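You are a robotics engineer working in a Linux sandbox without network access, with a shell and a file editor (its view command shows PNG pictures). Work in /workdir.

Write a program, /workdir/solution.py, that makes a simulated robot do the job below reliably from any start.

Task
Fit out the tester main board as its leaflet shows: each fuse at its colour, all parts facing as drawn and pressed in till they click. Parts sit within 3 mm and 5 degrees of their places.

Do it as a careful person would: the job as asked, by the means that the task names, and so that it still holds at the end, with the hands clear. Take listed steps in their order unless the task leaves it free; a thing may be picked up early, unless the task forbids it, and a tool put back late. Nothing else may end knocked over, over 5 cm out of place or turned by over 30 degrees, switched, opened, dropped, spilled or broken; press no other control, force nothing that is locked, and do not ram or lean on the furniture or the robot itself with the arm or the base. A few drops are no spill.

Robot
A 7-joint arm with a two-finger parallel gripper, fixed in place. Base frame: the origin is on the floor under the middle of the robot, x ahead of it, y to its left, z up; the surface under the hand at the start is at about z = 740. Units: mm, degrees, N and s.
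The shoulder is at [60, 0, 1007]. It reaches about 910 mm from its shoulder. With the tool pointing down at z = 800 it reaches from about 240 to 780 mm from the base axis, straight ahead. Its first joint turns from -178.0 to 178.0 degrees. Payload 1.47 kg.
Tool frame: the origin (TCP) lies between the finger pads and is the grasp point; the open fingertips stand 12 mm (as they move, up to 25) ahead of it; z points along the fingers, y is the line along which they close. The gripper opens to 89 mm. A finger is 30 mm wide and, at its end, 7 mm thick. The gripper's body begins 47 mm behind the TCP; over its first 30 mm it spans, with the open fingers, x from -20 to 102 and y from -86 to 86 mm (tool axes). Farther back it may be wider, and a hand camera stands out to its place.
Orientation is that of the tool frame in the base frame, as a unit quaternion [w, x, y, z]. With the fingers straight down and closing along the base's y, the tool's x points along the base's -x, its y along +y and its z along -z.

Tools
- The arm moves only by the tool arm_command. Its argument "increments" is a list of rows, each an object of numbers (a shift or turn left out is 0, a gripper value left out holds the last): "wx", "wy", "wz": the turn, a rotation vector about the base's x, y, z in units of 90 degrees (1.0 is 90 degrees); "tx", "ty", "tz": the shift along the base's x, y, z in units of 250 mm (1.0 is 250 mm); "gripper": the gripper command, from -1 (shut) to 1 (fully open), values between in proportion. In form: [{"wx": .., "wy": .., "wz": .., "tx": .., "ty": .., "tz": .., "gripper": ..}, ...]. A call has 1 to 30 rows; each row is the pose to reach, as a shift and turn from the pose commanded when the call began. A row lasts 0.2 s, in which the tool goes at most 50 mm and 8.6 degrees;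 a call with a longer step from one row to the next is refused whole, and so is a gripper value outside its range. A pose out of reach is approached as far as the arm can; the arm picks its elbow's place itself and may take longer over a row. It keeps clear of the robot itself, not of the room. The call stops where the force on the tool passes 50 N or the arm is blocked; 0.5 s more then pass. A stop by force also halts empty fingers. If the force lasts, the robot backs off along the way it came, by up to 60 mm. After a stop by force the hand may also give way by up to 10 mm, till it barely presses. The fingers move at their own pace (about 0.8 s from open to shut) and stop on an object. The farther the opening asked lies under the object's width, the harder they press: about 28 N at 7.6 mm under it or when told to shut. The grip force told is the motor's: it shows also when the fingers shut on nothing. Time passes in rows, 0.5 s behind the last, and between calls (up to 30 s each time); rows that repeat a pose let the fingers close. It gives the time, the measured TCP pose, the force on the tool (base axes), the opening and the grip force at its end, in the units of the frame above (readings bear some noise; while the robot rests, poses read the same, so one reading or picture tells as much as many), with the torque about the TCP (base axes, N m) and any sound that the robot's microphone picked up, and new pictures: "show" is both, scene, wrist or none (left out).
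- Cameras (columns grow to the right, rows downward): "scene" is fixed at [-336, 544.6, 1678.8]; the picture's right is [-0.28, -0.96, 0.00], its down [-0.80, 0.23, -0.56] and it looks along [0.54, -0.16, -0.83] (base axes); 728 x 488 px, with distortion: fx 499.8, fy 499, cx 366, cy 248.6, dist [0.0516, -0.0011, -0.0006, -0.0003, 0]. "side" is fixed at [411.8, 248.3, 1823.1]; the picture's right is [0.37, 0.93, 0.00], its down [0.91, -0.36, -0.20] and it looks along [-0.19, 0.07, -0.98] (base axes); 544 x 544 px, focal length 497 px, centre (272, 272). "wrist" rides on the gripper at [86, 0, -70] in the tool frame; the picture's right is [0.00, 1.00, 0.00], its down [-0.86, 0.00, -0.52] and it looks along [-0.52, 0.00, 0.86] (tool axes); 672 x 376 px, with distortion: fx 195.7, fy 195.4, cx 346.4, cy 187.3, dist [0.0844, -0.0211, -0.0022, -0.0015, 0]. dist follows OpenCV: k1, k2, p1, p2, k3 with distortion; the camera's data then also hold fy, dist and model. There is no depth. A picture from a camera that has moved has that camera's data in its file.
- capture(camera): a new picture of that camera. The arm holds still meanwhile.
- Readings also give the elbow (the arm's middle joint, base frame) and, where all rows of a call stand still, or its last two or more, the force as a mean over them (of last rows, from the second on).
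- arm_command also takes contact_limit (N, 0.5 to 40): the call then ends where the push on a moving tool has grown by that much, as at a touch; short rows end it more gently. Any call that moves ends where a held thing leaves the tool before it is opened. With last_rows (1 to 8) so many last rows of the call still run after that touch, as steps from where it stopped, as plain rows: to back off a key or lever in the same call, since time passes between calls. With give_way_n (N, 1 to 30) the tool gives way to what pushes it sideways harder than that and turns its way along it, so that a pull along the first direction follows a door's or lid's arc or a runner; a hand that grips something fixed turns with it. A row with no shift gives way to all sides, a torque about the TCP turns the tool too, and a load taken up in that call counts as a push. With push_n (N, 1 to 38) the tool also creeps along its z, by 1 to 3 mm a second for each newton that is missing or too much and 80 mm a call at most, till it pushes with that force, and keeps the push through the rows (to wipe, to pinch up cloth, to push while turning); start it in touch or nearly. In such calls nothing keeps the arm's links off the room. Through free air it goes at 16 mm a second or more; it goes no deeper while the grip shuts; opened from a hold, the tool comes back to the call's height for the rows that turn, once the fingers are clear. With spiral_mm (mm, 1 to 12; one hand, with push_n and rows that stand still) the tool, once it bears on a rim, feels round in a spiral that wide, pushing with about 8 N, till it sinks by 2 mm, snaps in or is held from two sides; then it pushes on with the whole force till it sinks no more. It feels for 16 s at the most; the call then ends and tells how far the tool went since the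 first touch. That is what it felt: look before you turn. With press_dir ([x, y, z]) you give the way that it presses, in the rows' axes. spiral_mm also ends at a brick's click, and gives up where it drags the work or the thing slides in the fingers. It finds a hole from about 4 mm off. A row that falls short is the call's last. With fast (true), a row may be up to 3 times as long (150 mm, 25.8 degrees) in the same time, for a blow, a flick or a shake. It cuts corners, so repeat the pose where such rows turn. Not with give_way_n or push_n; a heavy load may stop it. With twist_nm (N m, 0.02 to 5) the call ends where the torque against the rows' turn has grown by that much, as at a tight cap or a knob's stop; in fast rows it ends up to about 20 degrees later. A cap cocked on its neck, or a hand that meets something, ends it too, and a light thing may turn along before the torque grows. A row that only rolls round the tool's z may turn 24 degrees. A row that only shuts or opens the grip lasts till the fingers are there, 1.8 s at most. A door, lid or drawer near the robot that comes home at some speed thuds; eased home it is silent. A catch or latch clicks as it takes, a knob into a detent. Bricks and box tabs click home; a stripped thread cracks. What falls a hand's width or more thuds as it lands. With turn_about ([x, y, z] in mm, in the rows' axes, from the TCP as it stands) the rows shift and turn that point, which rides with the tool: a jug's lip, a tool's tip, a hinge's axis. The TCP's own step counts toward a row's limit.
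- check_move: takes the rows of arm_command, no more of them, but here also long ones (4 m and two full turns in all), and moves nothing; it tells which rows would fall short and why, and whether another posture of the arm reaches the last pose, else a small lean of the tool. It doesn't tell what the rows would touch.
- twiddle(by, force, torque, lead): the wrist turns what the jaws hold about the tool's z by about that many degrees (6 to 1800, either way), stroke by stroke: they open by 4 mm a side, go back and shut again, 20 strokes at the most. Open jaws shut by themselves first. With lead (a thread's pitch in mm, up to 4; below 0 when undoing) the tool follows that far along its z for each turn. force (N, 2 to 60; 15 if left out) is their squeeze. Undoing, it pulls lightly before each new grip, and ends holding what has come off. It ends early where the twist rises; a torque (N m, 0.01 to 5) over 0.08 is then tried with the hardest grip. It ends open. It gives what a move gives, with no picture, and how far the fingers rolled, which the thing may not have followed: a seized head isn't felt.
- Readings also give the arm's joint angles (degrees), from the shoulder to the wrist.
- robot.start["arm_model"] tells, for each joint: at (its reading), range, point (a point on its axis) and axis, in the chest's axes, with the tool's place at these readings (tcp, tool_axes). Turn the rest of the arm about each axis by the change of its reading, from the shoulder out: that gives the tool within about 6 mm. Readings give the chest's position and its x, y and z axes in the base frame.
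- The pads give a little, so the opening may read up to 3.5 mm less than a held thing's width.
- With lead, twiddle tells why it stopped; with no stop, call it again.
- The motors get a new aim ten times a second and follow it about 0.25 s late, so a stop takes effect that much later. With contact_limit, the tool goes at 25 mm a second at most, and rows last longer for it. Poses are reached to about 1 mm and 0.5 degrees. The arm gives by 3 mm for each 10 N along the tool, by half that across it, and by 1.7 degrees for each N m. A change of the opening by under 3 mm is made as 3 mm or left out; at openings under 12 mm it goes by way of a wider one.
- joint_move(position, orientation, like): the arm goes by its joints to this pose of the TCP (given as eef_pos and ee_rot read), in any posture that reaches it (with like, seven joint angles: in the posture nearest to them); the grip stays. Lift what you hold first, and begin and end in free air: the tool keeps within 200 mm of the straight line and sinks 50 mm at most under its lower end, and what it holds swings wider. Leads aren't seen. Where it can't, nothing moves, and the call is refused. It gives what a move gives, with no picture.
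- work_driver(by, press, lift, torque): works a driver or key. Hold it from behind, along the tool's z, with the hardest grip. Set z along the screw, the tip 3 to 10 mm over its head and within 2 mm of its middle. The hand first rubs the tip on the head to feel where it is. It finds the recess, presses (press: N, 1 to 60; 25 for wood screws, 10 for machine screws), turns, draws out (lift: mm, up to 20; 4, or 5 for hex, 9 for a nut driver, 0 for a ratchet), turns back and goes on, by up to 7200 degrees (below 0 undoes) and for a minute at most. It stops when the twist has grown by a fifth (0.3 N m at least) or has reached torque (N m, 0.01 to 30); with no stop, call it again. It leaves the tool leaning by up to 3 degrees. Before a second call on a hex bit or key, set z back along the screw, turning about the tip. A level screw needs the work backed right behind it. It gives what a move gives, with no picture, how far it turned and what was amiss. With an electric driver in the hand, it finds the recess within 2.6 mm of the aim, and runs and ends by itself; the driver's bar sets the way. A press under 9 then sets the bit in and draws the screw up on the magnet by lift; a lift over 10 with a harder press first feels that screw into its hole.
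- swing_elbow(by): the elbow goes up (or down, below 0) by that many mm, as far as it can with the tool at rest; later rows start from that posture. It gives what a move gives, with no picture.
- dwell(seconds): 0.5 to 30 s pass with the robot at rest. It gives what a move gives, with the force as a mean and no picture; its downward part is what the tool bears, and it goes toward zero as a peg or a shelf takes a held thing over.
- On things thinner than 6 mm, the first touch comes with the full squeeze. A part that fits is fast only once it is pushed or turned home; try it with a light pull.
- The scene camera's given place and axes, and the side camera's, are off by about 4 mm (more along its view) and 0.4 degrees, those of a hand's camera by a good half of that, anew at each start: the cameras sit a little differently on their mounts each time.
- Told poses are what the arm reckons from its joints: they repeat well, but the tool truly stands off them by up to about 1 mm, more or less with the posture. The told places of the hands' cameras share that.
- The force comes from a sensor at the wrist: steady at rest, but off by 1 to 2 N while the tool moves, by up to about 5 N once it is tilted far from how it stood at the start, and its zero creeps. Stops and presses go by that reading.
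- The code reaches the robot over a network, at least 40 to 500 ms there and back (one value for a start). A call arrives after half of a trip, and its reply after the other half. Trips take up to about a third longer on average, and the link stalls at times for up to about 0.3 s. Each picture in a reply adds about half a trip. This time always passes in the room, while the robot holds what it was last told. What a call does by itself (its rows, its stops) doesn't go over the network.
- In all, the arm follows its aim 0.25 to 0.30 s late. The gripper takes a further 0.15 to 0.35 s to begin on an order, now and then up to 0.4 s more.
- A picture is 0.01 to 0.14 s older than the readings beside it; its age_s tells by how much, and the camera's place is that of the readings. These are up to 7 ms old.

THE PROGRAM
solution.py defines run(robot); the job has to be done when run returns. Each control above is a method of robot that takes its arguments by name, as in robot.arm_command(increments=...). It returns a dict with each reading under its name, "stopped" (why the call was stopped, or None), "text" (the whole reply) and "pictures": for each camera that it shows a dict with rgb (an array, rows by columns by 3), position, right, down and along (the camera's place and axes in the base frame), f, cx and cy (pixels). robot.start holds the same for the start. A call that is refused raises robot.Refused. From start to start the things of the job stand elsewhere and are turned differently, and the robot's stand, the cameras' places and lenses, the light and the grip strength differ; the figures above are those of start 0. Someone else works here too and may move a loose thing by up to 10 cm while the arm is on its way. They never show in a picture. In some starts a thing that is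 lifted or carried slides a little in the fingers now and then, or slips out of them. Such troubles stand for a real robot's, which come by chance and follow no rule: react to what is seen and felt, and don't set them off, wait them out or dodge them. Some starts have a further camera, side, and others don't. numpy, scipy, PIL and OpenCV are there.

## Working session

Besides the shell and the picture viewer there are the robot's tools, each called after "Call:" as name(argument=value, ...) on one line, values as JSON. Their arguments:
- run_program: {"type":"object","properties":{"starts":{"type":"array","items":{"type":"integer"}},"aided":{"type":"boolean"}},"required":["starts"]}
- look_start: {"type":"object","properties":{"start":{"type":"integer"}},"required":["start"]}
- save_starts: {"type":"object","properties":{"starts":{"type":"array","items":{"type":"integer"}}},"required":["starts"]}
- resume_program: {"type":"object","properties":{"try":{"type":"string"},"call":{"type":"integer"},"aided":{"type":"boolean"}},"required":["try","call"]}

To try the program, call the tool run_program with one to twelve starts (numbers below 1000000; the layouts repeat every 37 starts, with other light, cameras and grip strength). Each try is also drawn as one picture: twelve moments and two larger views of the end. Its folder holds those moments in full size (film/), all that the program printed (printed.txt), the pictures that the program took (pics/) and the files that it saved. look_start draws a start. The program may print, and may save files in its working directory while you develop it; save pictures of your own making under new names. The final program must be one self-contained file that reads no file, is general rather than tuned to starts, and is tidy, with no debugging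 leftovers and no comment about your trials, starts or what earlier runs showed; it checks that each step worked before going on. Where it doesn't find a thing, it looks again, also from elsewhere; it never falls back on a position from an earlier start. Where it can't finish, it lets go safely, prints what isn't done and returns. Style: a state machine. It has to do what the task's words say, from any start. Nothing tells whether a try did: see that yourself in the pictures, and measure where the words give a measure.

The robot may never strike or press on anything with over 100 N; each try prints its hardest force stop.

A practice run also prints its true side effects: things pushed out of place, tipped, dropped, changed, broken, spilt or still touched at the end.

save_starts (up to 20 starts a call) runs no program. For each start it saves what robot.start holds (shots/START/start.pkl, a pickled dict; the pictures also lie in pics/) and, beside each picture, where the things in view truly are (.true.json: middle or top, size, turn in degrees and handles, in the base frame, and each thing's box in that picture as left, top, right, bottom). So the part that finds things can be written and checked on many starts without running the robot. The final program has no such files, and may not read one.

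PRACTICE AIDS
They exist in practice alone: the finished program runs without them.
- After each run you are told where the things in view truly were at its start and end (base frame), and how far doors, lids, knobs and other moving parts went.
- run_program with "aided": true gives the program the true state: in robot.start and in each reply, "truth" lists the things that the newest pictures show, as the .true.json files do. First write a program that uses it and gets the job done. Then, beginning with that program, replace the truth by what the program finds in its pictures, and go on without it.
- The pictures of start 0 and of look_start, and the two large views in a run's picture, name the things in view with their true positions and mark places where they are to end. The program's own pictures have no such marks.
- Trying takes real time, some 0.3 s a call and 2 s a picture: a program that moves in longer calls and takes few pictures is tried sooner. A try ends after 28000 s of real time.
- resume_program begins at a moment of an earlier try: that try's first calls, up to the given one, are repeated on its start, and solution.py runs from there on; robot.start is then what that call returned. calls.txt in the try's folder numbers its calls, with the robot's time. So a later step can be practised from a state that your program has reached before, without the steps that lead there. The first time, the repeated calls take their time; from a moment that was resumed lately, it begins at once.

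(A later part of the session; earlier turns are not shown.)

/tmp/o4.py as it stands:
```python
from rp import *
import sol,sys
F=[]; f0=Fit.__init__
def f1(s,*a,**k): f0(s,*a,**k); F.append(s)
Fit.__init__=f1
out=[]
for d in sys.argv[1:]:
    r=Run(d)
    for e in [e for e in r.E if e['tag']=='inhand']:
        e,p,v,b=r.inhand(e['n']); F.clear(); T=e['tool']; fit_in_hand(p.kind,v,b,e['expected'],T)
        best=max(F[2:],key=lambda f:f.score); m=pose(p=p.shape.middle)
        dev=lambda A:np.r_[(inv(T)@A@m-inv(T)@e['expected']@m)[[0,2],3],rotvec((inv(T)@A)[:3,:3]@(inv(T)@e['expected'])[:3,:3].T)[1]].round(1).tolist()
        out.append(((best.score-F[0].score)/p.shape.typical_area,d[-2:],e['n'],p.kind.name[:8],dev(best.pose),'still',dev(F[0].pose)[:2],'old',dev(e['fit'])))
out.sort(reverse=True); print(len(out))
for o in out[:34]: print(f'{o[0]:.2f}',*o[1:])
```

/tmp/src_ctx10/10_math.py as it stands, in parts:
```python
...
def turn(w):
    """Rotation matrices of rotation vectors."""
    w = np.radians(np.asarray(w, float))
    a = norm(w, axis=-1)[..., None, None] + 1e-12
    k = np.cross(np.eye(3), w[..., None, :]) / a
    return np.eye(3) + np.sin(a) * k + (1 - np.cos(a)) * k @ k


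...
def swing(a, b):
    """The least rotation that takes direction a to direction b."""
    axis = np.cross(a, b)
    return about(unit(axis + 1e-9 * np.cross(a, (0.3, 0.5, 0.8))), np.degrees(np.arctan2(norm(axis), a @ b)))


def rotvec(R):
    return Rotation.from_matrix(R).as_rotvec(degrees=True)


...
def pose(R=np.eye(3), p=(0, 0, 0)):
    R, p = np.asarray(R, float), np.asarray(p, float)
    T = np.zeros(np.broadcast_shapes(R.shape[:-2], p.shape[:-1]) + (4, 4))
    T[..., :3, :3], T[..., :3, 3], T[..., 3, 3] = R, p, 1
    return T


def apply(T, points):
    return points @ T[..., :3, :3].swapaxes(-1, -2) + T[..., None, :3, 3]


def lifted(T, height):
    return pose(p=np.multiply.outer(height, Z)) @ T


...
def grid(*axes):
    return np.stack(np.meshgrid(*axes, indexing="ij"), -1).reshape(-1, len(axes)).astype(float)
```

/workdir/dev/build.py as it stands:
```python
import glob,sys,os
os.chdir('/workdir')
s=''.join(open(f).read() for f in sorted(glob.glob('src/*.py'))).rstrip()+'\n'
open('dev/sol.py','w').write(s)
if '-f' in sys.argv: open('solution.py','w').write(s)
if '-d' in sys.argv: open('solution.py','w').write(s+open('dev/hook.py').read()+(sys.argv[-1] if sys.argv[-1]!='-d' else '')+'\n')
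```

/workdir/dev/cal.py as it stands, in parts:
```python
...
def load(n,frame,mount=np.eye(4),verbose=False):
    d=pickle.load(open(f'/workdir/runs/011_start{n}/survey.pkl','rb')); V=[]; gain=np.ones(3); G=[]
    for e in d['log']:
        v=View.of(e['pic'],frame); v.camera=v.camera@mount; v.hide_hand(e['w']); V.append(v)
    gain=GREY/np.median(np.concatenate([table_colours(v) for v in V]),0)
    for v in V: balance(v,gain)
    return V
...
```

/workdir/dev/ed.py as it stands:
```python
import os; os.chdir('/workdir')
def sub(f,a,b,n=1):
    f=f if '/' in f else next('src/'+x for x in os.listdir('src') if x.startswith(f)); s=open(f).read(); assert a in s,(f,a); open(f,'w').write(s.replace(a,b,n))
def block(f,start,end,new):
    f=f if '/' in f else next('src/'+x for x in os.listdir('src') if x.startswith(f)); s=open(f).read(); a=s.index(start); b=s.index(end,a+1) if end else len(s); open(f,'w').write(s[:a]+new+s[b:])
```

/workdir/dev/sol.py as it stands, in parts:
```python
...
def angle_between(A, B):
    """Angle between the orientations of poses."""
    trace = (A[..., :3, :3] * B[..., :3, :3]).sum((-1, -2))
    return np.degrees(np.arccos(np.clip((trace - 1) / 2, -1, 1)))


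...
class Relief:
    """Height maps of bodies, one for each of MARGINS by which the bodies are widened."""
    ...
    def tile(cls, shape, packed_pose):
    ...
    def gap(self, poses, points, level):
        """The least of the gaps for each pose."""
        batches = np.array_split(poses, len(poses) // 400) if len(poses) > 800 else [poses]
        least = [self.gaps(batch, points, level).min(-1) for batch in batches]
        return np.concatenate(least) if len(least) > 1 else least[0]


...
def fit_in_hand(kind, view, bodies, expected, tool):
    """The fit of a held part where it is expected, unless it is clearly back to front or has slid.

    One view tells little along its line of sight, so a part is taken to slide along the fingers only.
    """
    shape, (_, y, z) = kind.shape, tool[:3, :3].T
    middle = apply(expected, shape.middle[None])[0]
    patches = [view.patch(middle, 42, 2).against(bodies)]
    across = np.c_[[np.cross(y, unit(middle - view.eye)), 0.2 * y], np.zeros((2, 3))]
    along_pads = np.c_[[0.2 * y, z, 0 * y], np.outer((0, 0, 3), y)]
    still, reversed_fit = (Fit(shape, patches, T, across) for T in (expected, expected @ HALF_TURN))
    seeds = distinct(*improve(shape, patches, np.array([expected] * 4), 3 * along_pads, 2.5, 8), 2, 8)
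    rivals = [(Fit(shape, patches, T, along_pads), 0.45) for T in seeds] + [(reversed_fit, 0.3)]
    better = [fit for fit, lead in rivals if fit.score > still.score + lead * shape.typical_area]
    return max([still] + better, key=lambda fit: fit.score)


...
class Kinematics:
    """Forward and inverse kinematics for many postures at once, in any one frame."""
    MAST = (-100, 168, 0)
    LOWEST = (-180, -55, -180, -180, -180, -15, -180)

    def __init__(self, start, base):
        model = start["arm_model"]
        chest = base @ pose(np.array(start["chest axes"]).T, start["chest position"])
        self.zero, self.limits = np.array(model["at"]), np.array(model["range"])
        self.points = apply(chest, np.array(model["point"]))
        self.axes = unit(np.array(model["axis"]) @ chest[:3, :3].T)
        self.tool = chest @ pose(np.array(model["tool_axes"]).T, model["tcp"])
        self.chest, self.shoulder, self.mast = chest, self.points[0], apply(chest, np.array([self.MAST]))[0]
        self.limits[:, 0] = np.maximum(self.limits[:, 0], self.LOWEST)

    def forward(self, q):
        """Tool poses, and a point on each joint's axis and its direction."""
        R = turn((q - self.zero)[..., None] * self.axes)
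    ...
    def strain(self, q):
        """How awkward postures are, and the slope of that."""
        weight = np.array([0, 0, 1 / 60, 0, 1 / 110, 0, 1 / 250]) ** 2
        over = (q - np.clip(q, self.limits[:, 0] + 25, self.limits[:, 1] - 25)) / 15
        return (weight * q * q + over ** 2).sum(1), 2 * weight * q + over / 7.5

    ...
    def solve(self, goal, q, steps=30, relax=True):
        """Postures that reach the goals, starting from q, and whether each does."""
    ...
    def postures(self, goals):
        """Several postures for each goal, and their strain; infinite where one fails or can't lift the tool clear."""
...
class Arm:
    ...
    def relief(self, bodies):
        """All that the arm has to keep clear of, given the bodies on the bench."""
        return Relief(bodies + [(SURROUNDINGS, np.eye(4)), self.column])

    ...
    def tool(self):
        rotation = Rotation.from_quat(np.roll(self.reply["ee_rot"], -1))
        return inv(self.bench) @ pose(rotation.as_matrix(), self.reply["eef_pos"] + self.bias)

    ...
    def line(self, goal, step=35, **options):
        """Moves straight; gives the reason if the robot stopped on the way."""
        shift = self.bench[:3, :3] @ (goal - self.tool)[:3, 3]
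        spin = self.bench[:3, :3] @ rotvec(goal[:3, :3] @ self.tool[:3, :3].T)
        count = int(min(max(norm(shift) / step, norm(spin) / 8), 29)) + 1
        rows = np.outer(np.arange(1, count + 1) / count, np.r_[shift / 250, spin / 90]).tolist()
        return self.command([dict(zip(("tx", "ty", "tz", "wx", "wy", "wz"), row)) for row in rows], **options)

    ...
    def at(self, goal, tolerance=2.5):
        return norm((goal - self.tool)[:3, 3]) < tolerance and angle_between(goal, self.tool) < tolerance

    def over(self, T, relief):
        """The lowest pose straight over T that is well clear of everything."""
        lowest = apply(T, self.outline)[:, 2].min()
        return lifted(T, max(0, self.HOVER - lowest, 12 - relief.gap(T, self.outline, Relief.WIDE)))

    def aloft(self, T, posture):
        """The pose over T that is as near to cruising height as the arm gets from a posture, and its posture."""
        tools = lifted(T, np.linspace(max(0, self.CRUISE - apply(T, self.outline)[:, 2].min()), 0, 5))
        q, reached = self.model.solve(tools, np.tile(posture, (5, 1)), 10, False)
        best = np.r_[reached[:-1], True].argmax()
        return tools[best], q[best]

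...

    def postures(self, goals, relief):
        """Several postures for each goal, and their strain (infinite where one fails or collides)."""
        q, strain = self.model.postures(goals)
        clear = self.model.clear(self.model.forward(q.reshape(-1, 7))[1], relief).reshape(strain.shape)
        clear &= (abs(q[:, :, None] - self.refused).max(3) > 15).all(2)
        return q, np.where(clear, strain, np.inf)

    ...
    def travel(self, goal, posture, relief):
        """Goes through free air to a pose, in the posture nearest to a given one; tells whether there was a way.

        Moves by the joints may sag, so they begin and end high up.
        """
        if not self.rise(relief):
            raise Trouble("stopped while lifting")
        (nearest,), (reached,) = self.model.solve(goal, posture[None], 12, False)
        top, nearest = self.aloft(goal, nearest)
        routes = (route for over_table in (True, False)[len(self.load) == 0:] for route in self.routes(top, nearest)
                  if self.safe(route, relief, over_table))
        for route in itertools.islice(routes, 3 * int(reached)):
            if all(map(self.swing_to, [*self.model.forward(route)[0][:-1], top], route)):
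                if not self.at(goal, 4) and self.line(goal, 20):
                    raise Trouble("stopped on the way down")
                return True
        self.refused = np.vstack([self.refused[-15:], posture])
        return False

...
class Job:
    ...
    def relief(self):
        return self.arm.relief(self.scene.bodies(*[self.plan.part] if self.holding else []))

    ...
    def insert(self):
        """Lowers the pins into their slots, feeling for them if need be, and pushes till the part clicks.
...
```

```bash
cd /workdir; cat src/30_view.py; sed -n 1,60p src/22_models.py
```

```text
# ---------------------------------------------------------------- pictures

def finger_tip(width):
    """How far the fingertips stand ahead of the TCP at an opening."""
    return np.sqrt(55 ** 2 - (width / 2 - 8.9) ** 2) - 30


@lru_cache(None)
def finger_shape(width):
    tip, inner = finger_tip(width), width / 2
    pieces = (((-15.5, 15.5), (inner, inner + 7), (tip - 44, tip)),
              ((-10, 10), (inner, inner + 15), (tip - 44, tip - 9)),
              ((-16, 16), (inner, inner + 19), (tip - 58, tip - 42)),
              ((-16, 16), (10, inner + 10), (-65, tip - 58)),
              ((-7, 7), (inner, inner + 34), (-70, tip - 52)),
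              ((-7, 7), (inner, 59 + 0.3 * width), (-80, tip - 61)))
    return Shape(*[box("black", x, side * np.array(y), z) for x, y, z in pieces for side in (-1, 1)])


PALM = Shape(box("white", (-27, 27), (-53, 53), (-80, -47)),
             box("white", (-38, 38), (-53, 53), (-160, -80)),
             box("black", (-57, -38), (-18, 18), (-122, -82)),
             box("black", (38, 85), (-15, 15), (-125, -92)),
             box("black", (78, 110), (-17, 17), (-102, -63)),
             box("white", (-38, 38), (-58, 38), (-180, -160)),
             box("white", (-40, 40), (-40, 40), (-250, -180)))
LENS = pose([[0, -0.856, -0.517], [1, 0, 0], [0, -0.517, 0.856]], (85.5, 0, -70.35))


def distort(xy, lens):
    k1, k2, p1, p2 = lens[:4]
    x, y = xy[..., 0], xy[..., 1]
    r = x * x + y * y
    k = 1 + np.minimum(r, 3.5) * (k1 + np.minimum(r, 3.5) * k2)
    return np.stack([x * k + 2 * p1 * x * y + p2 * (r + 2 * x * x),
                     y * k + p1 * (r + 2 * y * y) + 2 * p2 * x * y], -1)


@lru_cache(None)
def pixel_rays(size, focal, centre, lens):
    """The ray of every pixel in the camera's frame, scaled to depth 1."""
    xy = goal = (np.dstack(np.indices(size)[::-1]) - centre) / focal
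    for _ in range(8 * any(lens)):
        xy = xy + 0.9 * (goal - distort(xy, lens))
    return np.dstack([xy, np.ones(size)]).astype(np.float32)


class View:
    """A picture, the camera that took it, and the pixels that are of no use."""

    def __init__(self, raw, camera, focal, centre, lens=(0, 0, 0, 0)):
        self.raw, self.camera, self.focal, self.centre, self.lens = raw, camera, focal, centre, lens
        self.size, self.tint = raw.shape[:2], np.ones(3, np.float32)
        self.blind = np.zeros(self.size, np.uint8)

    @classmethod
    def of(cls, picture, frame):
        u, _, v = np.linalg.svd(np.transpose([picture["right"], picture["down"], picture["along"]]))
        return cls(picture["rgb"], frame @ pose(u @ v, picture["position"]),
                   (picture["f"], picture.get("fy", picture["f"])), (picture["cx"], picture["cy"]),
                   tuple(picture.get("dist", (0, 0, 0, 0))))

    @property
    def rgb(self):
        return self.raw * self.tint

    @property
    def eye(self):
        return self.camera[:3, 3]

    @property
    def rays(self):
        return pixel_rays(self.size, self.focal, self.centre, self.lens)

    def pixels(self, local):
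        xy = np.clip(local[..., :2] / np.maximum(local[..., 2:], 1e-3), -3, 3)
        return ((distort(xy, self.lens) if any(self.lens) else xy) * self.focal + self.centre).astype(np.float32)

    def local(self, points):
        return (points - self.eye) @ self.camera[:3, :3]

    def project(self, points):
        return self.pixels(self.local(points))

    def spots(self, points):
        """Row and column of each point, and whether the picture shows that pixel."""
        at = np.rint(self.project(points)[..., ::-1]).astype(int)
        inside = np.clip(at, 0, np.subtract(self.size, 1))
        spot = inside[..., 0], inside[..., 1]
        return spot, (at == inside).all(-1) & (self.blind[spot] == 0)

    def hide_hand(self, width, tool=inv(LENS)):
        """Marks the hand's own pixels as blind; `tool` is its pose in the camera's frame."""
        for corners in apply(tool, finger_shape(round(width)).corners) if width is not None else ():
            cv2.fillConvexPoly(self.blind, cv2.convexHull(self.pixels(corners).astype(np.int32)), 1)
        self.blind[int(self.centre[1] + 0.72 * self.focal[1]):] = 1
        self.blind = cv2.dilate(self.blind, np.ones((5, 5), np.uint8))

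    def patch(self, point, radius, scale):
        """The picture round a point, as a plain camera aimed at it would see it."""
        way = unit(point - self.eye)
        right = unit(np.cross(self.camera[:3, 1], way))
        camera = pose(np.transpose([right, np.cross(way, right), way]), self.eye)
        half, focal = int(radius * scale), scale * norm(point - self.eye)
        xy = (np.dstack(np.indices((2 * half, 2 * half))[::-1]) - half) / focal
        rays = np.dstack([xy, np.ones(xy.shape[:2])]).astype(np.float32)
        at = self.pixels(rays @ (camera[:3, :3].T @ self.camera[:3, :3]))
        blind = cv2.remap(self.blind, at, None, cv2.INTER_NEAREST, borderValue=1)
        rgb = cv2.remap(self.rgb, at, None, cv2.INTER_CUBIC, borderMode=cv2.BORDER_REPLICATE)
        return Patch(rgb, camera, focal, blind, rays)

    def draw(self, bodies):
        """Depth and paint at every pixel of bodies that are given as (shape, pose)."""
        depth, paint = np.full(self.size, 1e4, np.float32), np.zeros(self.size, np.uint8)
        for shape, T in bodies:
            camera = (inv(T) @ self.camera).astype(np.float32)
            local = self.local(apply(T, shape.corners))
            at = self.pixels(local)
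            near = local[..., 2].min(1) < 0.5 * norm(shape.high - shape.low, axis=1)
            first = np.where(near[:, None], 0, np.maximum(at.min(1) - 4, 0)).astype(int)
            last = np.where(near[:, None], 9999, np.maximum(at.max(1) + 5, 0)).astype(int)
            for i in np.flatnonzero((last > 0).all(1) & (first < self.size[::-1]).all(1)):
                window = np.s_[first[i, 1]:last[i, 1], first[i, 0]:last[i, 0]]
                reach = cut(shape.low[i], shape.high[i], camera[:3, 3], self.rays[window] @ camera[:3, :3].T)[0]
                nearer = reach < depth[window]
                depth[window][nearer], paint[window][nearer] = reach[nearer], shape.paint[i]
        return depth, paint

    def evidence(self, bodies, paints=slice(None)):
        """Depth of the known bodies, and at each pixel how much each paint beats theirs."""
        depth, paint = self.draw(bodies)
        colour = colour_numbers(self.rgb)
        gain = colour_table()[:, paints][colour] - colour_table()[colour, paint][..., None]
        return depth, np.clip(gain, -3, 3) * (self.blind == 0)[..., None]

    def edges(self, shape, T, step, reach, depth=None):
        """Matches the shape's visible edges with the picture's, up to `reach` pixels away.

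        Gives the points, how their misses grow as they move, the misses and their weights.
        """
        points, along, owner = shape.wire(step)
        keep = shape.sharp[owner] & self.spots(apply(T, points))[1]
        points, along, owner = points[keep], along[keep], owner[keep]
        eye = apply(inv(T), self.eye[None])[0]
        across = np.cross(unit(points - eye), along)
        (a, box_a, face_a), (b, box_b, face_b) = (
            shape.cast(eye, points + side * unit(across) - eye) for side in (-0.3, 0.3))
        gap = 2 / norm(points - eye, axis=1)
        a, b = np.minimum(a, 9), np.minimum(b, 9)
        keep = (norm(across, axis=1) > 0.25) & (np.minimum(a, b) > 1 - gap)
        keep &= (box_a == owner) & (a < 9) | (box_b == owner) & (b < 9)
        keep &= (shape.paint[box_a] != shape.paint[box_b]) | (face_a != face_b) | (abs(a - b) > 2 * gap)
        if depth is not None:
            placed = apply(T, points)
            keep &= self.local(placed)[:, 2] < depth[self.spots(placed)[0]] + 2
        points, along = apply(T, points[keep]), along[keep] @ T[:3, :3].T
        if not len(points):
            return points, points, points[:, 0], points[:, 0]
        at = self.project(points)
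        slope = self.project(points[:, None] + np.eye(3)) - at[:, None]
        tangent = unit((along[:, None] @ slope)[:, 0])
        normal = tangent[:, ::-1] * [1, -1]
        offsets = np.arange(-reach - 1, reach + 1.01, 0.5)
        line = at[:, None] + normal[:, None] * offsets[:, None]
        rgb = self.rgb
        profile = sum(cv2.remap(rgb, (line + side * tangent[:, None]).astype(np.float32), None,
                                cv2.INTER_CUBIC, borderMode=cv2.BORDER_REPLICATE) for side in (-1, 0, 1)) / 3
        steep = norm(profile[:, 2:] - profile[:, :-2], axis=2)
        before, here, after, offsets = steep[:, :-2], steep[:, 1:-1], steep[:, 2:], offsets[2:-2]
        merit = here * (here >= np.maximum(before, after)) * np.exp(-(offsets / reach) ** 2)
        best = np.arange(len(at)), merit.argmax(1)
        shift = 0.25 * (before - after)[best] / np.minimum((before + after - 2 * here)[best], -1e-6)
        weight = np.minimum(here[best] / 25, 1) * (merit[best] > 3)
        return points, (slope @ normal[..., None])[..., 0], offsets[best[1]] + np.clip(shift, -1, 1), weight


class Patch(View):
    """A small undistorted cut-out of a view."""

    def __init__(self, rgb, camera, focal, blind, rays):
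        super().__init__(rgb, camera, (focal, focal), (len(rgb) // 2,) * 2)
        self.blind, self.own_rays = blind, rays
        self.blind[[0, -1]] = self.blind[:, [0, -1]] = 1
        self.depth = self.gain = None

    @property
    def rays(self):
        return self.own_rays

    def match(self, shape, poses, step):
        """For each pose, the evidence for the shape's colours and the area shown, in square mm."""
        points, normals, paints = shape.skin(step)
        relative = inv(self.camera) @ poses
        way = unit(-(relative[:, None, :3, 3] @ relative[:, :3, :3])[:, 0] - shape.middle)
        area = (way @ normals.T) * shape.exposure(step)[(way @ shape.DIRECTIONS.T).argmax(1)]
        area *= np.clip(4 * way @ unit(normals).T - 0.6, 0, 1)  # at a grazing angle a face mirrors other things
        x, y, z = relative[:, :3].swapaxes(0, 1).astype(np.float32) @ np.c_[points, np.ones(len(points))].T.astype(np.float32)
        size, zoom = self.size[0], np.float32(self.focal[0]) / z
        column, row = (np.clip(v * zoom + (size // 2 + 0.5), 0, size - 1).astype(np.int32) for v in (x, y))
        spot = row * size + column
        area *= z < self.depth.take(spot) + 1.5
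        return (area * self.gain.take(spot * len(PAINTS) + paints)).sum(1), area.sum(1)

    def against(self, bodies):
        """Sets the known bodies that a shape is to be told from."""
        self.depth, self.gain = self.evidence(bodies)
        self.depth[self.blind > 0] = 0
        return self

    def central(self, paint):
        """The evidence for a paint in the middle of the patch."""
        middle = slice(self.centre[0] - 3, self.centre[0] + 4)
        return np.maximum(self.gain[middle, middle, paint], 0).mean()


def robust_solve(rows, misses, weights, scale, prior, pull=0):
    """Least squares that discounts misses well over `scale`; `prior` holds each unknown near `pull`."""
    x = np.zeros(rows.shape[1])
    for _ in range(4):
        weighted = rows.T * (weights / (1 + ((misses - rows @ x) / scale) ** 2))
        x = np.linalg.solve(weighted @ rows + np.diag(prior), weighted @ misses + prior * pull)
    return x


def twist_rows(points, slopes, pivot):
    """How misses grow with a shift, and with a turn about the pivot."""
    return np.c_[slopes, np.radians(np.cross(points - pivot, slopes))]


# ---------------------------------------------------------------- the bench and its parts

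TABLE, FOAM_TOP = -14.0, 6.0
HALF_TURN, DOWNWARD = pose(about(Z, 180)), np.diag([-1, 1, -1])
COLUMNS = (-108, -52, 4, 60)
MODULE_ROW, RELAY_ROW, FUSE_ROW, TERMINAL_ROW, LABEL_ROW = 58, 19, -20, -58.2, -36.8
MODULE_SEAT, RELAY_SEAT, FUSE_SEAT, TERMINAL_SEAT = 8.5, 10.75, 14.7, 10.7
CONTROLLER_SEAT = (113, 10, 8.6)
FUSE_COLOURS = ("green", "red", "yellow", "orange")


def socket(paint, x, y, size, top, slots):
    """A socket with dark slots, which are given as (x, y, width, depth) from its middle."""
    return [box(paint, span(x, size[0]), span(y, size[1]), (0, top))] + [
        box("black", span(x + dx, width), span(y + dy, depth), (top, top + 0.05), paint == "white")
        for dx, dy, width, depth in slots]


def board_shape():
    boxes = [box("laminate", span(0, 279), span(0, 167.4), (-1.6, 0)),
             box("metal", span(0, 284), span(0, 174), (TABLE, -10), False),
             box("metal", span(0, 322), span(0, 20), (TABLE, -10), False)]
    for x, colour in zip(COLUMNS, FUSE_COLOURS):
        boxes += socket("black", x, MODULE_ROW, (30, 24), MODULE_SEAT, [])
        boxes += socket("white", x, RELAY_ROW, (30.4, 24.4), RELAY_SEAT, [(0, -6, 20, 2), (0, 6, 12, 2)])
        boxes += socket("black", x, FUSE_ROW, (32, 12), FUSE_SEAT, [])
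        boxes += socket("green", x, TERMINAL_ROW - 0.8, (33, 12.4), TERMINAL_SEAT - 0.7, [(0, 0, 28, 7)])
        boxes += [box("white", span(x, 34.8), span(LABEL_ROW, 14.8), (0, 0.05)),
                  box(colour, span(x, 32), span(LABEL_ROW, 12), (0, 0.1), False)]
    x, y, top = CONTROLLER_SEAT
    return Shape(*boxes, *socket("black", x, y, (26, 48), top, []))


BOARD = board_shape()
BENCH = Shape(box("table", (-900, 400), (-185, 260), (TABLE - 20, TABLE)))
LEAFLET = Shape(box("anything", span(0, 420), (0, 1), (-5, 297)))
LEAFLET_POSE = pose(about(X, -29.8), (0, 109.5, TABLE + 5))
FOAMS = ((Shape(box("pink", span(0, 116), span(0, 239), (TABLE, FOAM_TOP))), (-255, -23.5, 0)),
         (Shape(box("pink", span(0, 116), span(0, 183), (TABLE, FOAM_TOP))), (255, 4.5, 0)))
POCKETS = (  # in each foam, as (x, y, width, depth)
    np.array([(x, *rest) for x in (-32, 32) for rest in ((101.3, 21, 15), (51.4, 21, 15), (8.5, 25, 2), (-28.6, 25, 2))]
             + [(0, -88.6, 20, 40)]),
    np.array([(x, *rest) for x in (-32, 32) for rest in ((73.3, 22, 18), (23.3, 22, 18), (-24.6, 28, 7), (-71.4, 28, 7))]))
FIXTURES = [(BENCH, np.eye(4)), (BOARD, np.eye(4)), (LEAFLET, LEAFLET_POSE)]
SURROUNDINGS = Shape(box("anything", (-560, 680), (260, 320), (TABLE, 900)),
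                     box("anything", (412, 680), (-480, 260), (TABLE, -4)),
                     box("anything", (440, 680), (-480, 5), (TABLE, 35)),
                     box("anything", (-560, -400), (-135, 12), (TABLE, 0)),
                     box("anything", (-560, -460), (50, 260), (TABLE, 90)),
                     box("anything", (-460, -415), (140, 175), (TABLE, -5)))

MODULE = Shape(
    box("purple", span(0, 32), span(0, 23.7), (2.5, 4.1)),
    box("fins", span(0, 29.9), (-11.4, 2.7), (4.1, 7.3), False),
    *[box("fins", span(4.07 * (i - 3.5), 1.5), (-11.5, 2.8), (4.1, 21)) for i in range(8)],
    box("gaps", span(0, 28), (-11, 2.3), (7.3, 20.5), False),
    *[box("black", span(x, 6.2), span(7.3, 6.2), (4.1, 15), False) for x in (-8, 8)],
    *[box("metal", span(x, 5.4), span(7.3, 5.4), (15, 15.1), False) for x in (-8, 8)],
    *[box("black", span(0, width), span(y, 2.5), (0, 2.5), False) for y, width in ((-8, 21), (8, 13))],
```

```bash
cd /workdir; export OMP_NUM_THREADS=1 OPENBLAS_NUM_THREADS=1
python3 - <<'E'
import sys; sys.path.insert(0,'dev')
from ed import *
sub('34','''    rivals = [(Fit(shape, patches, T, along_pads), 0.45) for T in seeds] + [(reversed_fit, 0.3)]
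    better = [fit for fit, lead in rivals if fit.score > still.score + lead * shape.typical_area]
    return max([still] + better, key=lambda fit: fit.score)
''','''    rivals = [(reversed_fit, 0.3)]
    for fit in (Fit(shape, patches, T, along_pads) for T in seeds):
        straight = (fit.pose - expected)[:3, 3] @ z > 2.5 and angle_between(fit.pose, expected) < 4
        rivals.append((fit, 0.45 if straight else 0.93))
    better = [fit for fit, lead in rivals if fit.score > still.score + lead * shape.typical_area]
    return max([still] + better, key=lambda fit: fit.score)
''')
E
python3 dev/build.py; cd dev; time python3 - 040_start75 040_start83 040_start80 040_start85 040_start77 040_start84 040_start88 040_start76 < /tmp/o4.py | cut -c1-150
```

```text
280
1.40 88 59 relay [0.0, 4.6, 3.6] still [0.3, 0.3] old [-1.0, 5.5, 3.1]
1.31 88 62 relay [0.0, 4.3, 1.3] still [-0.1, -0.1] old [-0.5, 4.9, 1.6]
1.26 88 65 red fuse [-0.0, 3.2, -0.4] still [-0.0, -0.0] old [-2.6, 5.9, 1.9]
1.15 85 69 relay [-0.0, 15.9, 11.2] still [-0.7, -0.6] old [8.2, 12.0, 11.4]
0.95 77 45 relay [-0.0, 6.0, 5.2] still [-0.2, -0.1] old [0.2, 7.3, 2.5]
0.86 76 202 controll [0.0, -2.5, 1.5] still [-0.5, -0.5] old [-1.0, -1.4, 1.2]
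0.80 85 72 load mod [0.0, 0.1, 5.5] still [-0.4, -0.4] old [-1.6, 1.3, 0.3]
0.65 84 126 terminal [0.0, 1.6, 6.3] still [0.1, 0.1] old [0.1, 0.1, 0.0]
0.58 76 68 relay [0.0, 5.2, 10.7] still [-0.3, -0.2] old [-0.3, -0.2, 0.0]
0.56 80 42 load mod [-0.0, -1.4, 9.5] still [0.5, 0.4] old [-2.6, 0.7, -0.3]
0.56 75 33 relay [0.0, 7.7, 16.4] still [-0.7, -0.6] old [-0.7, -0.6, -0.0]
0.50 83 114 terminal [-0.0, 3.7, -2.5] still [-0.2, -0.2] old [-0.2, -0.2, 0.0]
0.49 83 108 terminal [0.0, 2.9, 0.6] still [1.2, 1.1] old [-1.7, 4.5, 0.7]
0.48 76 39 relay [-0.0, 4.4, 10.6] still [-0.1, -0.1] old [-0.1, -0.1, 0.0]
0.46 85 107 relay [0.0, 5.8, 14.8] still [-0.6, -0.6] old [-0.6, -0.6, 0.0]
0.46 75 62 relay [0.0, 7.6, 14.0] still [-0.4, -0.4] old [-0.4, -0.4, 0.0]
0.45 76 200 controll [0.0, 1.2, -3.6] still [0.5, 0.4] old [0.5, 0.4, -0.0]
0.43 77 51 orange f [0.0, 0.2, 11.4] still [-0.4, -0.3] old [-0.4, -0.3, 0.0]
0.43 83 57 relay [0.0, -0.4, 1.0] still [-0.6, -0.5] old [-0.6, -0.5, 0.0]
0.42 88 49 relay [0.0, 6.2, 14.7] still [-0.5, -0.4] old [-0.5, -0.4, 0.0]
0.40 83 130 controll [-0.0, 1.1, -3.5] still [0.5, 0.5] old [0.5, 0.5, 0.0]
0.38 77 94 controll [-0.0, -0.5, -5.1] still [0.0, 0.0] old [0.0, 0.0, -0.0]
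0.36 77 92 controll [0.0, 0.7, -2.1] still [0.5, 0.4] old [0.5, 0.4, 0.0]
0.36 75 129 terminal [-0.0, 0.3, 1.9] still [0.0, 0.0] old [0.0, 0.0, 0.0]
0.35 76 94 terminal [0.0, 0.5, -5.5] still [0.0, 0.0] old [0.0, 0.0, 0.0]
0.33 84 64 relay [0.0, 6.2, 12.6] still [-0.8, -0.7] old [-0.8, -0.7, 0.0]
0.32 76 113 terminal [-0.0, -0.7, 2.1] still [-0.3, -0.3] old [-0.3, -0.3, 0.0]
0.29 85 130 terminal [-0.0, -0.6, -2.8] still [-0.3, -0.3] old [-0.3, -0.3, 0.0]
0.28 80 48 relay [0.0, 8.5, 14.9] still [-0.1, -0.1] old [-0.1, -0.1, 0.0]
0.28 85 94 relay [0.0, -0.0, -3.6] still [-0.1, -0.1] old [-0.1, -0.1, 0.0]
0.27 76 118 terminal [-0.0, -0.2, -1.3] still [0.1, 0.1] old [0.1, 0.1, 0.0]
0.27 80 96 terminal [0.0, 0.1, -2.2] still [0.1, 0.1] old [0.1, 0.1, 0.0]
0.26 85 126 terminal [0.0, -0.6, -0.2] still [-0.3, -0.3] old [-0.3, -0.3, 0.0]
0.26 83 61 orange f [-0.0, 1.2, 25.0] still [-0.7, -0.6] old [-0.7, -0.6, 0.0]
real	0m23.122s
user	0m22.584s
sys	0m0.188s
```

```bash
cd /workdir; grep -h -A1 "refused" runs/040_*/log.txt | grep -v "^--" | cut -c1-230 | head -60; grep -c refused runs/040_*/log.txt; python3 -c "
import pickle; s=pickle.load(open('runs/040_start88/start.pkl','rb')); print(s['arm_model']['range'])"
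```

```text
  refused it found no way there; nothing moved
  swing False [66,13,-8,125,-102,9,-67] [67,1,3,140,-90,16,109] []
  refused it found no way there; nothing moved
  swing False [4,12,47,134,-159,24,155] [89,66,-2,31,-21,98,-59] []
  refused it found no way there; nothing moved
  swing False [106,20,-22,120,-36,86,146] [71,-23,-8,166,-57,10,-118] []
  refused it found no way there; nothing moved
  swing False [-5,0,41,136,-142,-8,-44] [79,-12,11,155,-71,48,131] []
  refused it found no way there; nothing moved
  swing False [-5,0,41,136,-142,-8,-44] [39,-15,19,157,-122,16,56] []
  refused it found no way there; nothing moved
  swing False [-5,0,41,136,-142,-8,-44] [39,-15,19,157,-122,16,56] []
  refused it found no way there; nothing moved
  swing False [97,0,-44,136,147,-8,40] [78,-19,-34,155,62,20,69] []
  refused it found no way there; nothing moved
  swing False [32,-5,9,147,-90,-3,-92] [60,-19,-7,162,88,34,-128] []
  refused it found no way there; nothing moved
  swing False [32,-5,9,147,-90,-3,-92] [47,-14,13,156,-7,18,-92] []
  refused it found no way there; nothing moved
  swing False [32,-5,9,147,-90,-3,-92] [47,-15,13,156,-6,18,-92] []
  refused it found no way there; nothing moved
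  swing False [56,-4,-68,153,107,51,-152] [2,12,0,117,13,62,42] []
  refused it found no way there; nothing moved
  swing False [-9,16,4,126,77,59,-136] [18,5,-2,135,49,20,107] []
  refused it found no way there; nothing moved
  swing False [75,0,-4,140,-97,18,-63] [61,-1,18,141,-121,2,124] []
  refused it found no way there; nothing moved
  swing False [68,-1,7,142,-112,10,33] [61,-1,18,141,-121,2,124] []
  refused it found no way there; nothing moved
  swing False [75,0,-4,140,-97,18,-63] [61,-1,18,141,-120,2,124] []
  refused it found no way there; nothing moved
  swing False [70,-0,-1,140,-73,15,-88] [82,20,-18,113,-24,87,148] []
  refused it found no way there; nothing moved
  swing False [77,26,-14,110,-42,86,141] [38,-13,-5,159,-36,4,-142] []
  refused it found no way there; nothing moved
  swing False [29,-2,-1,142,-48,18,-109] [70,23,-8,114,-43,83,143] []
  refused it found no way there; nothing moved
  swing False [14,-6,6,148,-45,13,-118] [69,23,-7,114,-43,84,143] []
  refused it found no way there; nothing moved
  swing False [6,-8,4,147,-124,7,-48] [16,-4,21,144,-112,4,119] []
  refused it found no way there; nothing moved
  swing False [11,-8,13,148,-119,5,36] [16,-4,21,144,-112,4,119] []
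  refused it found no way there; nothing moved
  swing False [6,-8,4,147,-124,7,-48] [16,-4,21,144,-112,4,119] []
  refused it found no way there; nothing moved
  swing False [7,-9,5,153,-36,8,-134] [67,23,-6,114,-43,84,143] []
  refused it found no way there; nothing moved
  swing False [-24,-22,67,154,139,-9,84] [35,-23,-8,165,79,40,-128] []
  refused it found no way there; nothing moved
  swing False [-24,-22,67,154,139,-9,84] [35,-23,-8,165,79,40,-128] []
  refused it found no way there; nothing moved
  swing False [-24,-22,67,154,139,-9,84] [35,-23,-8,165,79,40,-128] []
  refused it found no way there; nothing moved
  swing False [82,5,0,136,-103,29,129] [86,15,2,114,-25,77,-34] []
  refused it found no way there; nothing moved
  swing False [106,26,-16,107,-28,89,146] [77,-19,6,159,-62,32,-73] []
  refused it found no way there; nothing moved
  swing False [-12,-25,-6,166,-113,-9,-81] [52,-4,0,147,-67,56,49] []
  refused it found no way there; nothing moved
  swing False [-12,-25,-6,166,-113,-9,-81] [52,-4,0,147,-67,56,49] []
runs/040_start75/log.txt:2
runs/040_start76/log.txt:9
runs/040_start77/log.txt:1
runs/040_start78/log.txt:4
runs/040_start80/log.txt:7
runs/040_start83/log.txt:3
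runs/040_start84/log.txt:1
runs/040_start85/log.txt:1
runs/040_start88/log.txt:12
runs/040_start94/log.txt:2
[[-175.0, 175.0], [-116.0, 118.0], [-175.0, 175.0], [-3.0, 181.0], [-175.0, 175.0], [-95.0, 178.0], [-175.0, 175.0]]
```

```bash
cd /workdir; cat /tmp/t11.py; cat runs/041_start14/printed.txt | cut -c1-200 | head -50; cat dev/rp.py
```

```text
def run(robot):
    import pickle
    j=Job(robot); a=j.arm; B=pickle.load(open('/workdir/dev/scenes.pkl','rb'))[14][1]; a.use_bench(B)
    rel=a.relief(j.scene.bodies()); a.grip(29)
    f=FUSES[2]; G=grasps_of(f.shape); G=G[(G['span']>25)&(G['span']<32)&(G['hold']>5.5)]
    T=f.seats[0]@G['pose']; lean=np.degrees(np.arctan2(-T[:,1,2],-T[:,2,2]))
    home=pose(about(Z,-90)@DOWNWARD,(-300,-100,130))
    def jm(T,q):
        t=a.reply['time']; ok=a.swing_to(T,q); print('   swing',ok,q.round().astype(int).tolist(),a.joints.round().astype(int).tolist(),round(a.reply['time']-t)); return ok
    for want in (-23,-30,-38,-45):
        k=np.flatnonzero((abs(lean-want)<2)&(T[:,1,0]<0)); k=k[G['pose'][k,1,3].argmin()]; g=lifted(T[k],22); print('LEAN',want,g[:3,3].round())
        for off in ((0,80,50),(0,0,50),(0,0,15)):
            a.aim(home[None],rel)
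            top=pose(p=off)@g; q,st=a.postures(top[None],rel); q=q[0,st[0].argmin()]; print('  off',off,st.min().round(1))
            if not np.isfinite(st.min()): continue
            if a.travel(top,q,rel) if off[2]>20 else jm(top,q):
                print('   at',a.joints.round().astype(int).tolist())
                s=a.line(lifted(g,12),20); s2=a.line(g,6); print('   line',s,s2,_dev(a.tool,g).round(1).tolist(),a.joints.round().astype(int).tolist(),[l[:150] for l in a.reply['text'].split('\n') if 'short' in l or 'reach' in l])
                a.line(lifted(g,12),20); a.line(top,20); print('   back',_dev(a.tool,top).round(1).tolist())
            else: print('   no way',q.round().astype(int).tolist(),a.joints.round().astype(int).tolist())
_J.clear()
LEAN -23 [  4. -42.  63.]
  off (0, 80, 50) 1.0
   at [36, -14, -39, 156, -31, 14, -154]
   line None None [-0.0, 0.7, -0.5, -0.0, -0.1, 0.0] [16, -16, -27, 170, -54, 3, -138] []
   back [0.0, 0.3, 0.3, -0.1, -0.1, -0.1]
  off (0, 0, 50) inf
  off (0, 0, 15) inf
LEAN -30 [  4. -43.  65.]
  off (0, 80, 50) 1.0
   at [15, -13, -21, 161, -38, 2, -149]
   line None None [-0.6, 0.7, 0.1, 0.1, -0.2, -0.2] [-35, -16, 26, 176, -42, -16, -144] []
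   back [-0.6, -0.1, -0.3, -0.1, 0.2, 0.1]
  off (0, 0, 50) inf
  off (0, 0, 15) inf
LEAN -38 [  4. -45.  61.]
  off (0, 80, 50) 2.4
   at [35, -9, -45, 149, -123, -1, -68]
   line None None [0.6, 0.3, -0.3, 0.1, -0.0, 0.1] [44, -20, -56, 164, -142, 12, -56] []
   back [-0.3, 0.2, -0.2, -0.3, 0.4, -0.2]
  off (0, 0, 50) inf
  off (0, 0, 15) 2.4
   swing True [27, -19, -37, 163, -142, 6, -52] [26, -19, -36, 163, -143, 6, -51] 4
   at [26, -19, -36, 163, -143, 6, -51]
   line None None [-0.4, -0.4, -0.4, -0.1, 0.3, 0.1] [35, -16, -44, 162, -150, 8, -42] []
   back [0.1, 0.6, 1.1, 0.1, -0.2, 0.1]
LEAN -45 [  4. -46.  61.]
  off (0, 80, 50) 2.5
   at [40, -13, -44, 151, -152, 8, -36]
   line None None [-0.4, 0.3, -0.1, 0.2, -0.0, 0.1] [38, -21, -45, 168, -160, 19, -34] []
   back [-0.1, -0.3, -0.3, -0.3, -0.0, 0.1]
  off (0, 0, 50) 2.6
   at [18, -30, -30, 168, -142, 7, -54]
   line None None [-0.4, -0.7, -0.1, 0.0, -0.3, -0.0] [38, -22, -46, 168, -158, 19, -36] []
   back [-0.3, 0.8, 0.9, 0.2, -0.1, 0.0]
  off (0, 0, 15) inf
from det import *
from PIL import Image
class Run:
    def __init__(s,d):
        s.d=sorted(glob.glob(f'/workdir/runs/{d}*'))[0]; s.E=[]; f=open(s.d+'/events.pkl','rb')
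        while True:
            try: s.E.append(pickle.load(f))
            except Exception: break
        s.files=[f for f in sorted(glob.glob(s.d+'/pics/*_wrist.png'),key=lambda f:int(f.split('/')[-1].split('_')[0])) if not f.endswith('/000_wrist.png')]
        s.looks={e['n']:e for e in s.E if e['tag']=='look'}; s.first=next((e for e in s.E if e['tag']=='survey'),None)
    def view(s,n):
        e=s.looks[n]; f=s.files[n-1]; p=json.load(open(f[:-3]+'json')); p['rgb']=np.array(Image.open(f).convert('RGB'))
        c=e if e['gain'] is not None else s.first
        v=View.of(p,inv(c['bench'])); v.camera=v.camera@c['mount']; v.hide_hand(e['width'] if e['hidden'] else None,inv(LENS@c['mount'])); balance(v,c['gain']); v.n=n; return v
    def scene(s,e):
        sc=Scene(); sc.foams=[(S,T) for (S,_),T in zip(FOAMS,e['foams'])]; sc.foam_homes=list(e['foams']); sc.parts=[mkpart(KINDS[k],T) for k,T,_ in e['parts']]
        for p,(k,T,seated) in zip(sc.parts,e['parts']):
            if seated: p.seat=min(p.kind.seats,key=lambda S:norm((S-T)[:3,3]))
        return sc,(None if e['part'] is None else sc.parts[e['part']])
    def inhand(s,n):
        e=next(e for e in s.E if e['tag']=='inhand' and e['n']==n); sc,p=s.scene(e); v=s.view(n)
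        return e,p,v,sc.bodies(p)+[(finger_shape(round(e['width'])),e['tool'])]
def show(p,k=2): return cv2.resize((255*(p.rgb.clip(0,255)/255)**.75).astype(np.uint8),None,fx=k,fy=k,interpolation=cv2.INTER_CUBIC)
if __name__=='__main__':
    r=Run(sys.argv[2]); ims=[]
    for n in map(int,sys.argv[3:]):
        if sys.argv[1]=='h':
            e,p,v,b=r.inhand(n); q=v.patch(apply(e['expected'],p.shape.middle[None])[0],32,3).against(b)
            ims+=[show(q,1),overlay(q,p.shape,e['expected'],1),overlay(q,p.shape,e['fit'],1)]
        elif sys.argv[1]=='p':
            e=r.looks[n]; sc,p=r.scene(e); q=r.view(n).patch(p.middle,48,2).against(sc.bodies(p)); ims+=[show(q,1),overlay(q,p.shape,p.pose,1)]
        else: ims.append(show(r.view(n),1))
    sheet(ims,2 if sys.argv[1]=='f' else 6,'/tmp/a.png')
```

```bash
cd /workdir; export OMP_NUM_THREADS=1 OPENBLAS_NUM_THREADS=1; sed -n 1,78p src/10_math.py
python3 - <<'E'
import sys; sys.path.insert(0,'dev')
from ed import *
sub('40','''    LOWEST = (-180, -55, -180, -180, -180, -15, -180)
''','''    LOWEST, LEAST_BEND = (-180, -55, -180, -180, -180, -35, -180), 10
''')
sub('40','''        self.limits[:, 0] = np.maximum(self.limits[:, 0], self.LOWEST)
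''','''        self.limits[:, 0] = np.maximum(self.limits[:, 0], self.LOWEST)
        self.easy = self.limits + (25, -25)
        self.easy[5, 0] = self.LEAST_BEND
''')
sub('40','np.clip(q, self.limits[:, 0] + 25, self.limits[:, 1] - 25)','np.clip(q, *self.easy.T)')
block('40','    def aloft(','    def postures(self, goals, relief)','''    def aloft(self, T, posture, relief):
        """A pose over T that the arm can swing to and from, and its posture.

        It is as near to cruising height as the arm gets, and more upright where the wrist
        would be straight or the elbow folded.
        """
        lean = rotvec(swing(T[:3, 2], -Z))
        angles, shares = grid(np.minimum((0, 15, 30), norm(lean)), np.linspace(1, 0, 5)).T
        tools = pose(turn(np.outer(angles, lean) / (norm(lean) + 1e-6)) @ T[:3, :3], T[:3, 3])
        tools = lifted(tools, shares * np.maximum(0, self.CRUISE - apply(tools, self.outline)[..., 2].min(1)))
        q, reached = self.model.solve(tools, np.tile(posture, (len(tools), 1)), 12, False)
        cost = np.maximum(25 - q[:, 5], 0) + np.maximum(q[:, 3] - 150, 0) + angles / 3 - 60 * shares
        cost[~reached | (angles > 0) & ((shares < 0.4) | (relief.gap(tools, self.outline, Relief.WIDE) < 8))] = np.inf
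        return (tools[cost.argmin()], q[cost.argmin()]) if cost.min() < np.inf else (T, posture)

    def rise(self, relief):
        """Lifts the hand straight up and on aloft; tells whether it is then clear of everything."""
        clear = self.over(self.tool, relief)
        top = self.aloft(clear, self.joints, relief)[0]
        for goal in (clear, top) if angle_between(clear, top) > 1 else (top,):
            if not self.at(goal, 4) and self.line(goal, 20):
                break
        return self.tool[2, 3] > clear[2, 3] - 6

''')
sub('40','top, nearest = self.aloft(goal, nearest)','top, nearest = self.aloft(goal, nearest, relief)')
E
grep -n "^  refused" -A1 runs/040_*/log.txt | grep "swing False" | sed 's/runs\/040_start\([0-9]*\).*swing False/\1/' | cut -c1-90 > /tmp/refusals.txt; wc -l /tmp/refusals.txt; awk '{print $1,$2}' /tmp/refusals.txt | sort | uniq -c | wc -l; cat /tmp/refusals.txt
```

```text
"""Fits out the tester main board: load modules, relays, fuses, terminal blocks, controller.

Lengths are in mm, angles in degrees, poses are 4 x 4 matrices. Once the board is found, all is
reckoned in the bench frame: origin in the middle of the board's top face, x along its rows,
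y toward the leaflet, z up. A part's frame has the same axes when the part is seated; its
origin is in the middle of the face that then rests on the socket.
"""
import itertools
from functools import cached_property, lru_cache

import cv2
import numpy as np
from numpy.linalg import inv, norm
from scipy.spatial import ConvexHull
from scipy.spatial.transform import Rotation

X, Y, Z = np.eye(3)


# ---------------------------------------------------------------- geometry

def unit(v):
    return v / (norm(v, axis=-1, keepdims=True) + 1e-12)


def turn(w):
    """Rotation matrices of rotation vectors."""
    w = np.radians(np.asarray(w, float))
    a = norm(w, axis=-1)[..., None, None] + 1e-12
    k = np.cross(np.eye(3), w[..., None, :]) / a
    return np.eye(3) + np.sin(a) * k + (1 - np.cos(a)) * k @ k


def about(axis, angle):
    return turn(np.multiply.outer(angle, axis))


def swing(a, b):
    """The least rotation that takes direction a to direction b."""
    axis = np.cross(a, b)
    return about(unit(axis + 1e-9 * np.cross(a, (0.3, 0.5, 0.8))), np.degrees(np.arctan2(norm(axis), a @ b)))


def rotvec(R):
    return Rotation.from_matrix(R).as_rotvec(degrees=True)


def angle_between(A, B):
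    """Angle between the orientations of poses."""
    trace = (A[..., :3, :3] * B[..., :3, :3]).sum((-1, -2))
    return np.degrees(np.arccos(np.clip((trace - 1) / 2, -1, 1)))


def pose(R=np.eye(3), p=(0, 0, 0)):
    R, p = np.asarray(R, float), np.asarray(p, float)
    T = np.zeros(np.broadcast_shapes(R.shape[:-2], p.shape[:-1]) + (4, 4))
    T[..., :3, :3], T[..., :3, 3], T[..., 3, 3] = R, p, 1
    return T


def apply(T, points):
    return points @ T[..., :3, :3].swapaxes(-1, -2) + T[..., None, :3, 3]


def lifted(T, height):
    return pose(p=np.multiply.outer(height, Z)) @ T


def nudged(T, change, pivot=(0, 0, 0)):
    """Poses shifted by change[:3] and turned by change[3:] about their own point `pivot`."""
    change = np.asarray(change, float)
    R = turn(change[..., 3:]) @ T[..., :3, :3]
    return pose(R, T[..., :3, 3] + change[..., :3] + (T[..., :3, :3] - R) @ pivot)


def grid(*axes):
    return np.stack(np.meshgrid(*axes, indexing="ij"), -1).reshape(-1, len(axes)).astype(float)

42 /tmp/refusals.txt
26
75 [66,13,-8,125,-102,9,-67] [67,1,3,140,-90,16,109] []
75 [4,12,47,134,-159,24,155] [89,66,-2,31,-21,98,-59] []
76 [106,20,-22,120,-36,86,146] [71,-23,-8,166,-57,10,-118] []
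76 [-5,0,41,136,-142,-8,-44] [79,-12,11,155,-71,48,131] []
76 [-5,0,41,136,-142,-8,-44] [39,-15,19,157,-122,16,56] []
76 [-5,0,41,136,-142,-8,-44] [39,-15,19,157,-122,16,56] []
76 [97,0,-44,136,147,-8,40] [78,-19,-34,155,62,20,69] []
76 [32,-5,9,147,-90,-3,-92] [60,-19,-7,162,88,34,-128] []
76 [32,-5,9,147,-90,-3,-92] [47,-14,13,156,-7,18,-92] []
76 [32,-5,9,147,-90,-3,-92] [47,-15,13,156,-6,18,-92] []
76 [56,-4,-68,153,107,51,-152] [2,12,0,117,13,62,42] []
77 [-9,16,4,126,77,59,-136] [18,5,-2,135,49,20,107] []
78 [75,0,-4,140,-97,18,-63] [61,-1,18,141,-121,2,124] []
78 [68,-1,7,142,-112,10,33] [61,-1,18,141,-121,2,124] []
78 [75,0,-4,140,-97,18,-63] [61,-1,18,141,-120,2,124] []
78 [70,-0,-1,140,-73,15,-88] [82,20,-18,113,-24,87,148] []
80 [77,26,-14,110,-42,86,141] [38,-13,-5,159,-36,4,-142] []
80 [29,-2,-1,142,-48,18,-109] [70,23,-8,114,-43,83,143] []
80 [14,-6,6,148,-45,13,-118] [69,23,-7,114,-43,84,143] []
80 [6,-8,4,147,-124,7,-48] [16,-4,21,144,-112,4,119] []
80 [11,-8,13,148,-119,5,36] [16,-4,21,144,-112,4,119] []
80 [6,-8,4,147,-124,7,-48] [16,-4,21,144,-112,4,119] []
80 [7,-9,5,153,-36,8,-134] [67,23,-6,114,-43,84,143] []
83 [-24,-22,67,154,139,-9,84] [35,-23,-8,165,79,40,-128] []
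83 [-24,-22,67,154,139,-9,84] [35,-23,-8,165,79,40,-128] []
83 [-24,-22,67,154,139,-9,84] [35,-23,-8,165,79,40,-128] []
84 [82,5,0,136,-103,29,129] [86,15,2,114,-25,77,-34] []
85 [106,26,-16,107,-28,89,146] [77,-19,6,159,-62,32,-73] []
88 [-12,-25,-6,166,-113,-9,-81] [52,-4,0,147,-67,56,49] []
88 [-12,-25,-6,166,-113,-9,-81] [52,-4,0,147,-67,56,49] []
88 [-12,-25,-6,166,-113,-9,-81] [24,-26,2,167,-82,27,-18] []
88 [3,-24,21,164,123,-8,79] [22,-10,-4,147,41,53,87] []
88 [3,-24,21,164,123,-8,79] [22,-10,-4,147,41,53,87] []
88 [3,-24,21,164,123,-8,79] [6,-44,3,170,60,35,98] []
88 [9,-32,-22,167,-138,2,-57] [17,24,-40,110,-1,90,155] []
88 [9,-32,-22,167,-138,2,-57] [33,-14,-20,154,-59,64,68] []
88 [9,-32,-22,167,-138,2,-57] [33,-14,-20,154,-59,64,69] []
88 [2,-23,20,161,133,-8,67] [25,-8,-19,148,-42,78,149] []
88 [2,-23,20,161,133,-8,67] [25,-8,-19,148,-42,78,149] []
88 [2,-23,20,161,133,-8,67] [-14,-38,-12,169,45,43,90] []
94 [26,3,30,137,-141,15,147] [53,-14,3,157,-66,7,-104] []
94 [65,-0,-3,141,-108,13,-59] [60,7,2,130,-47,68,136] []
```

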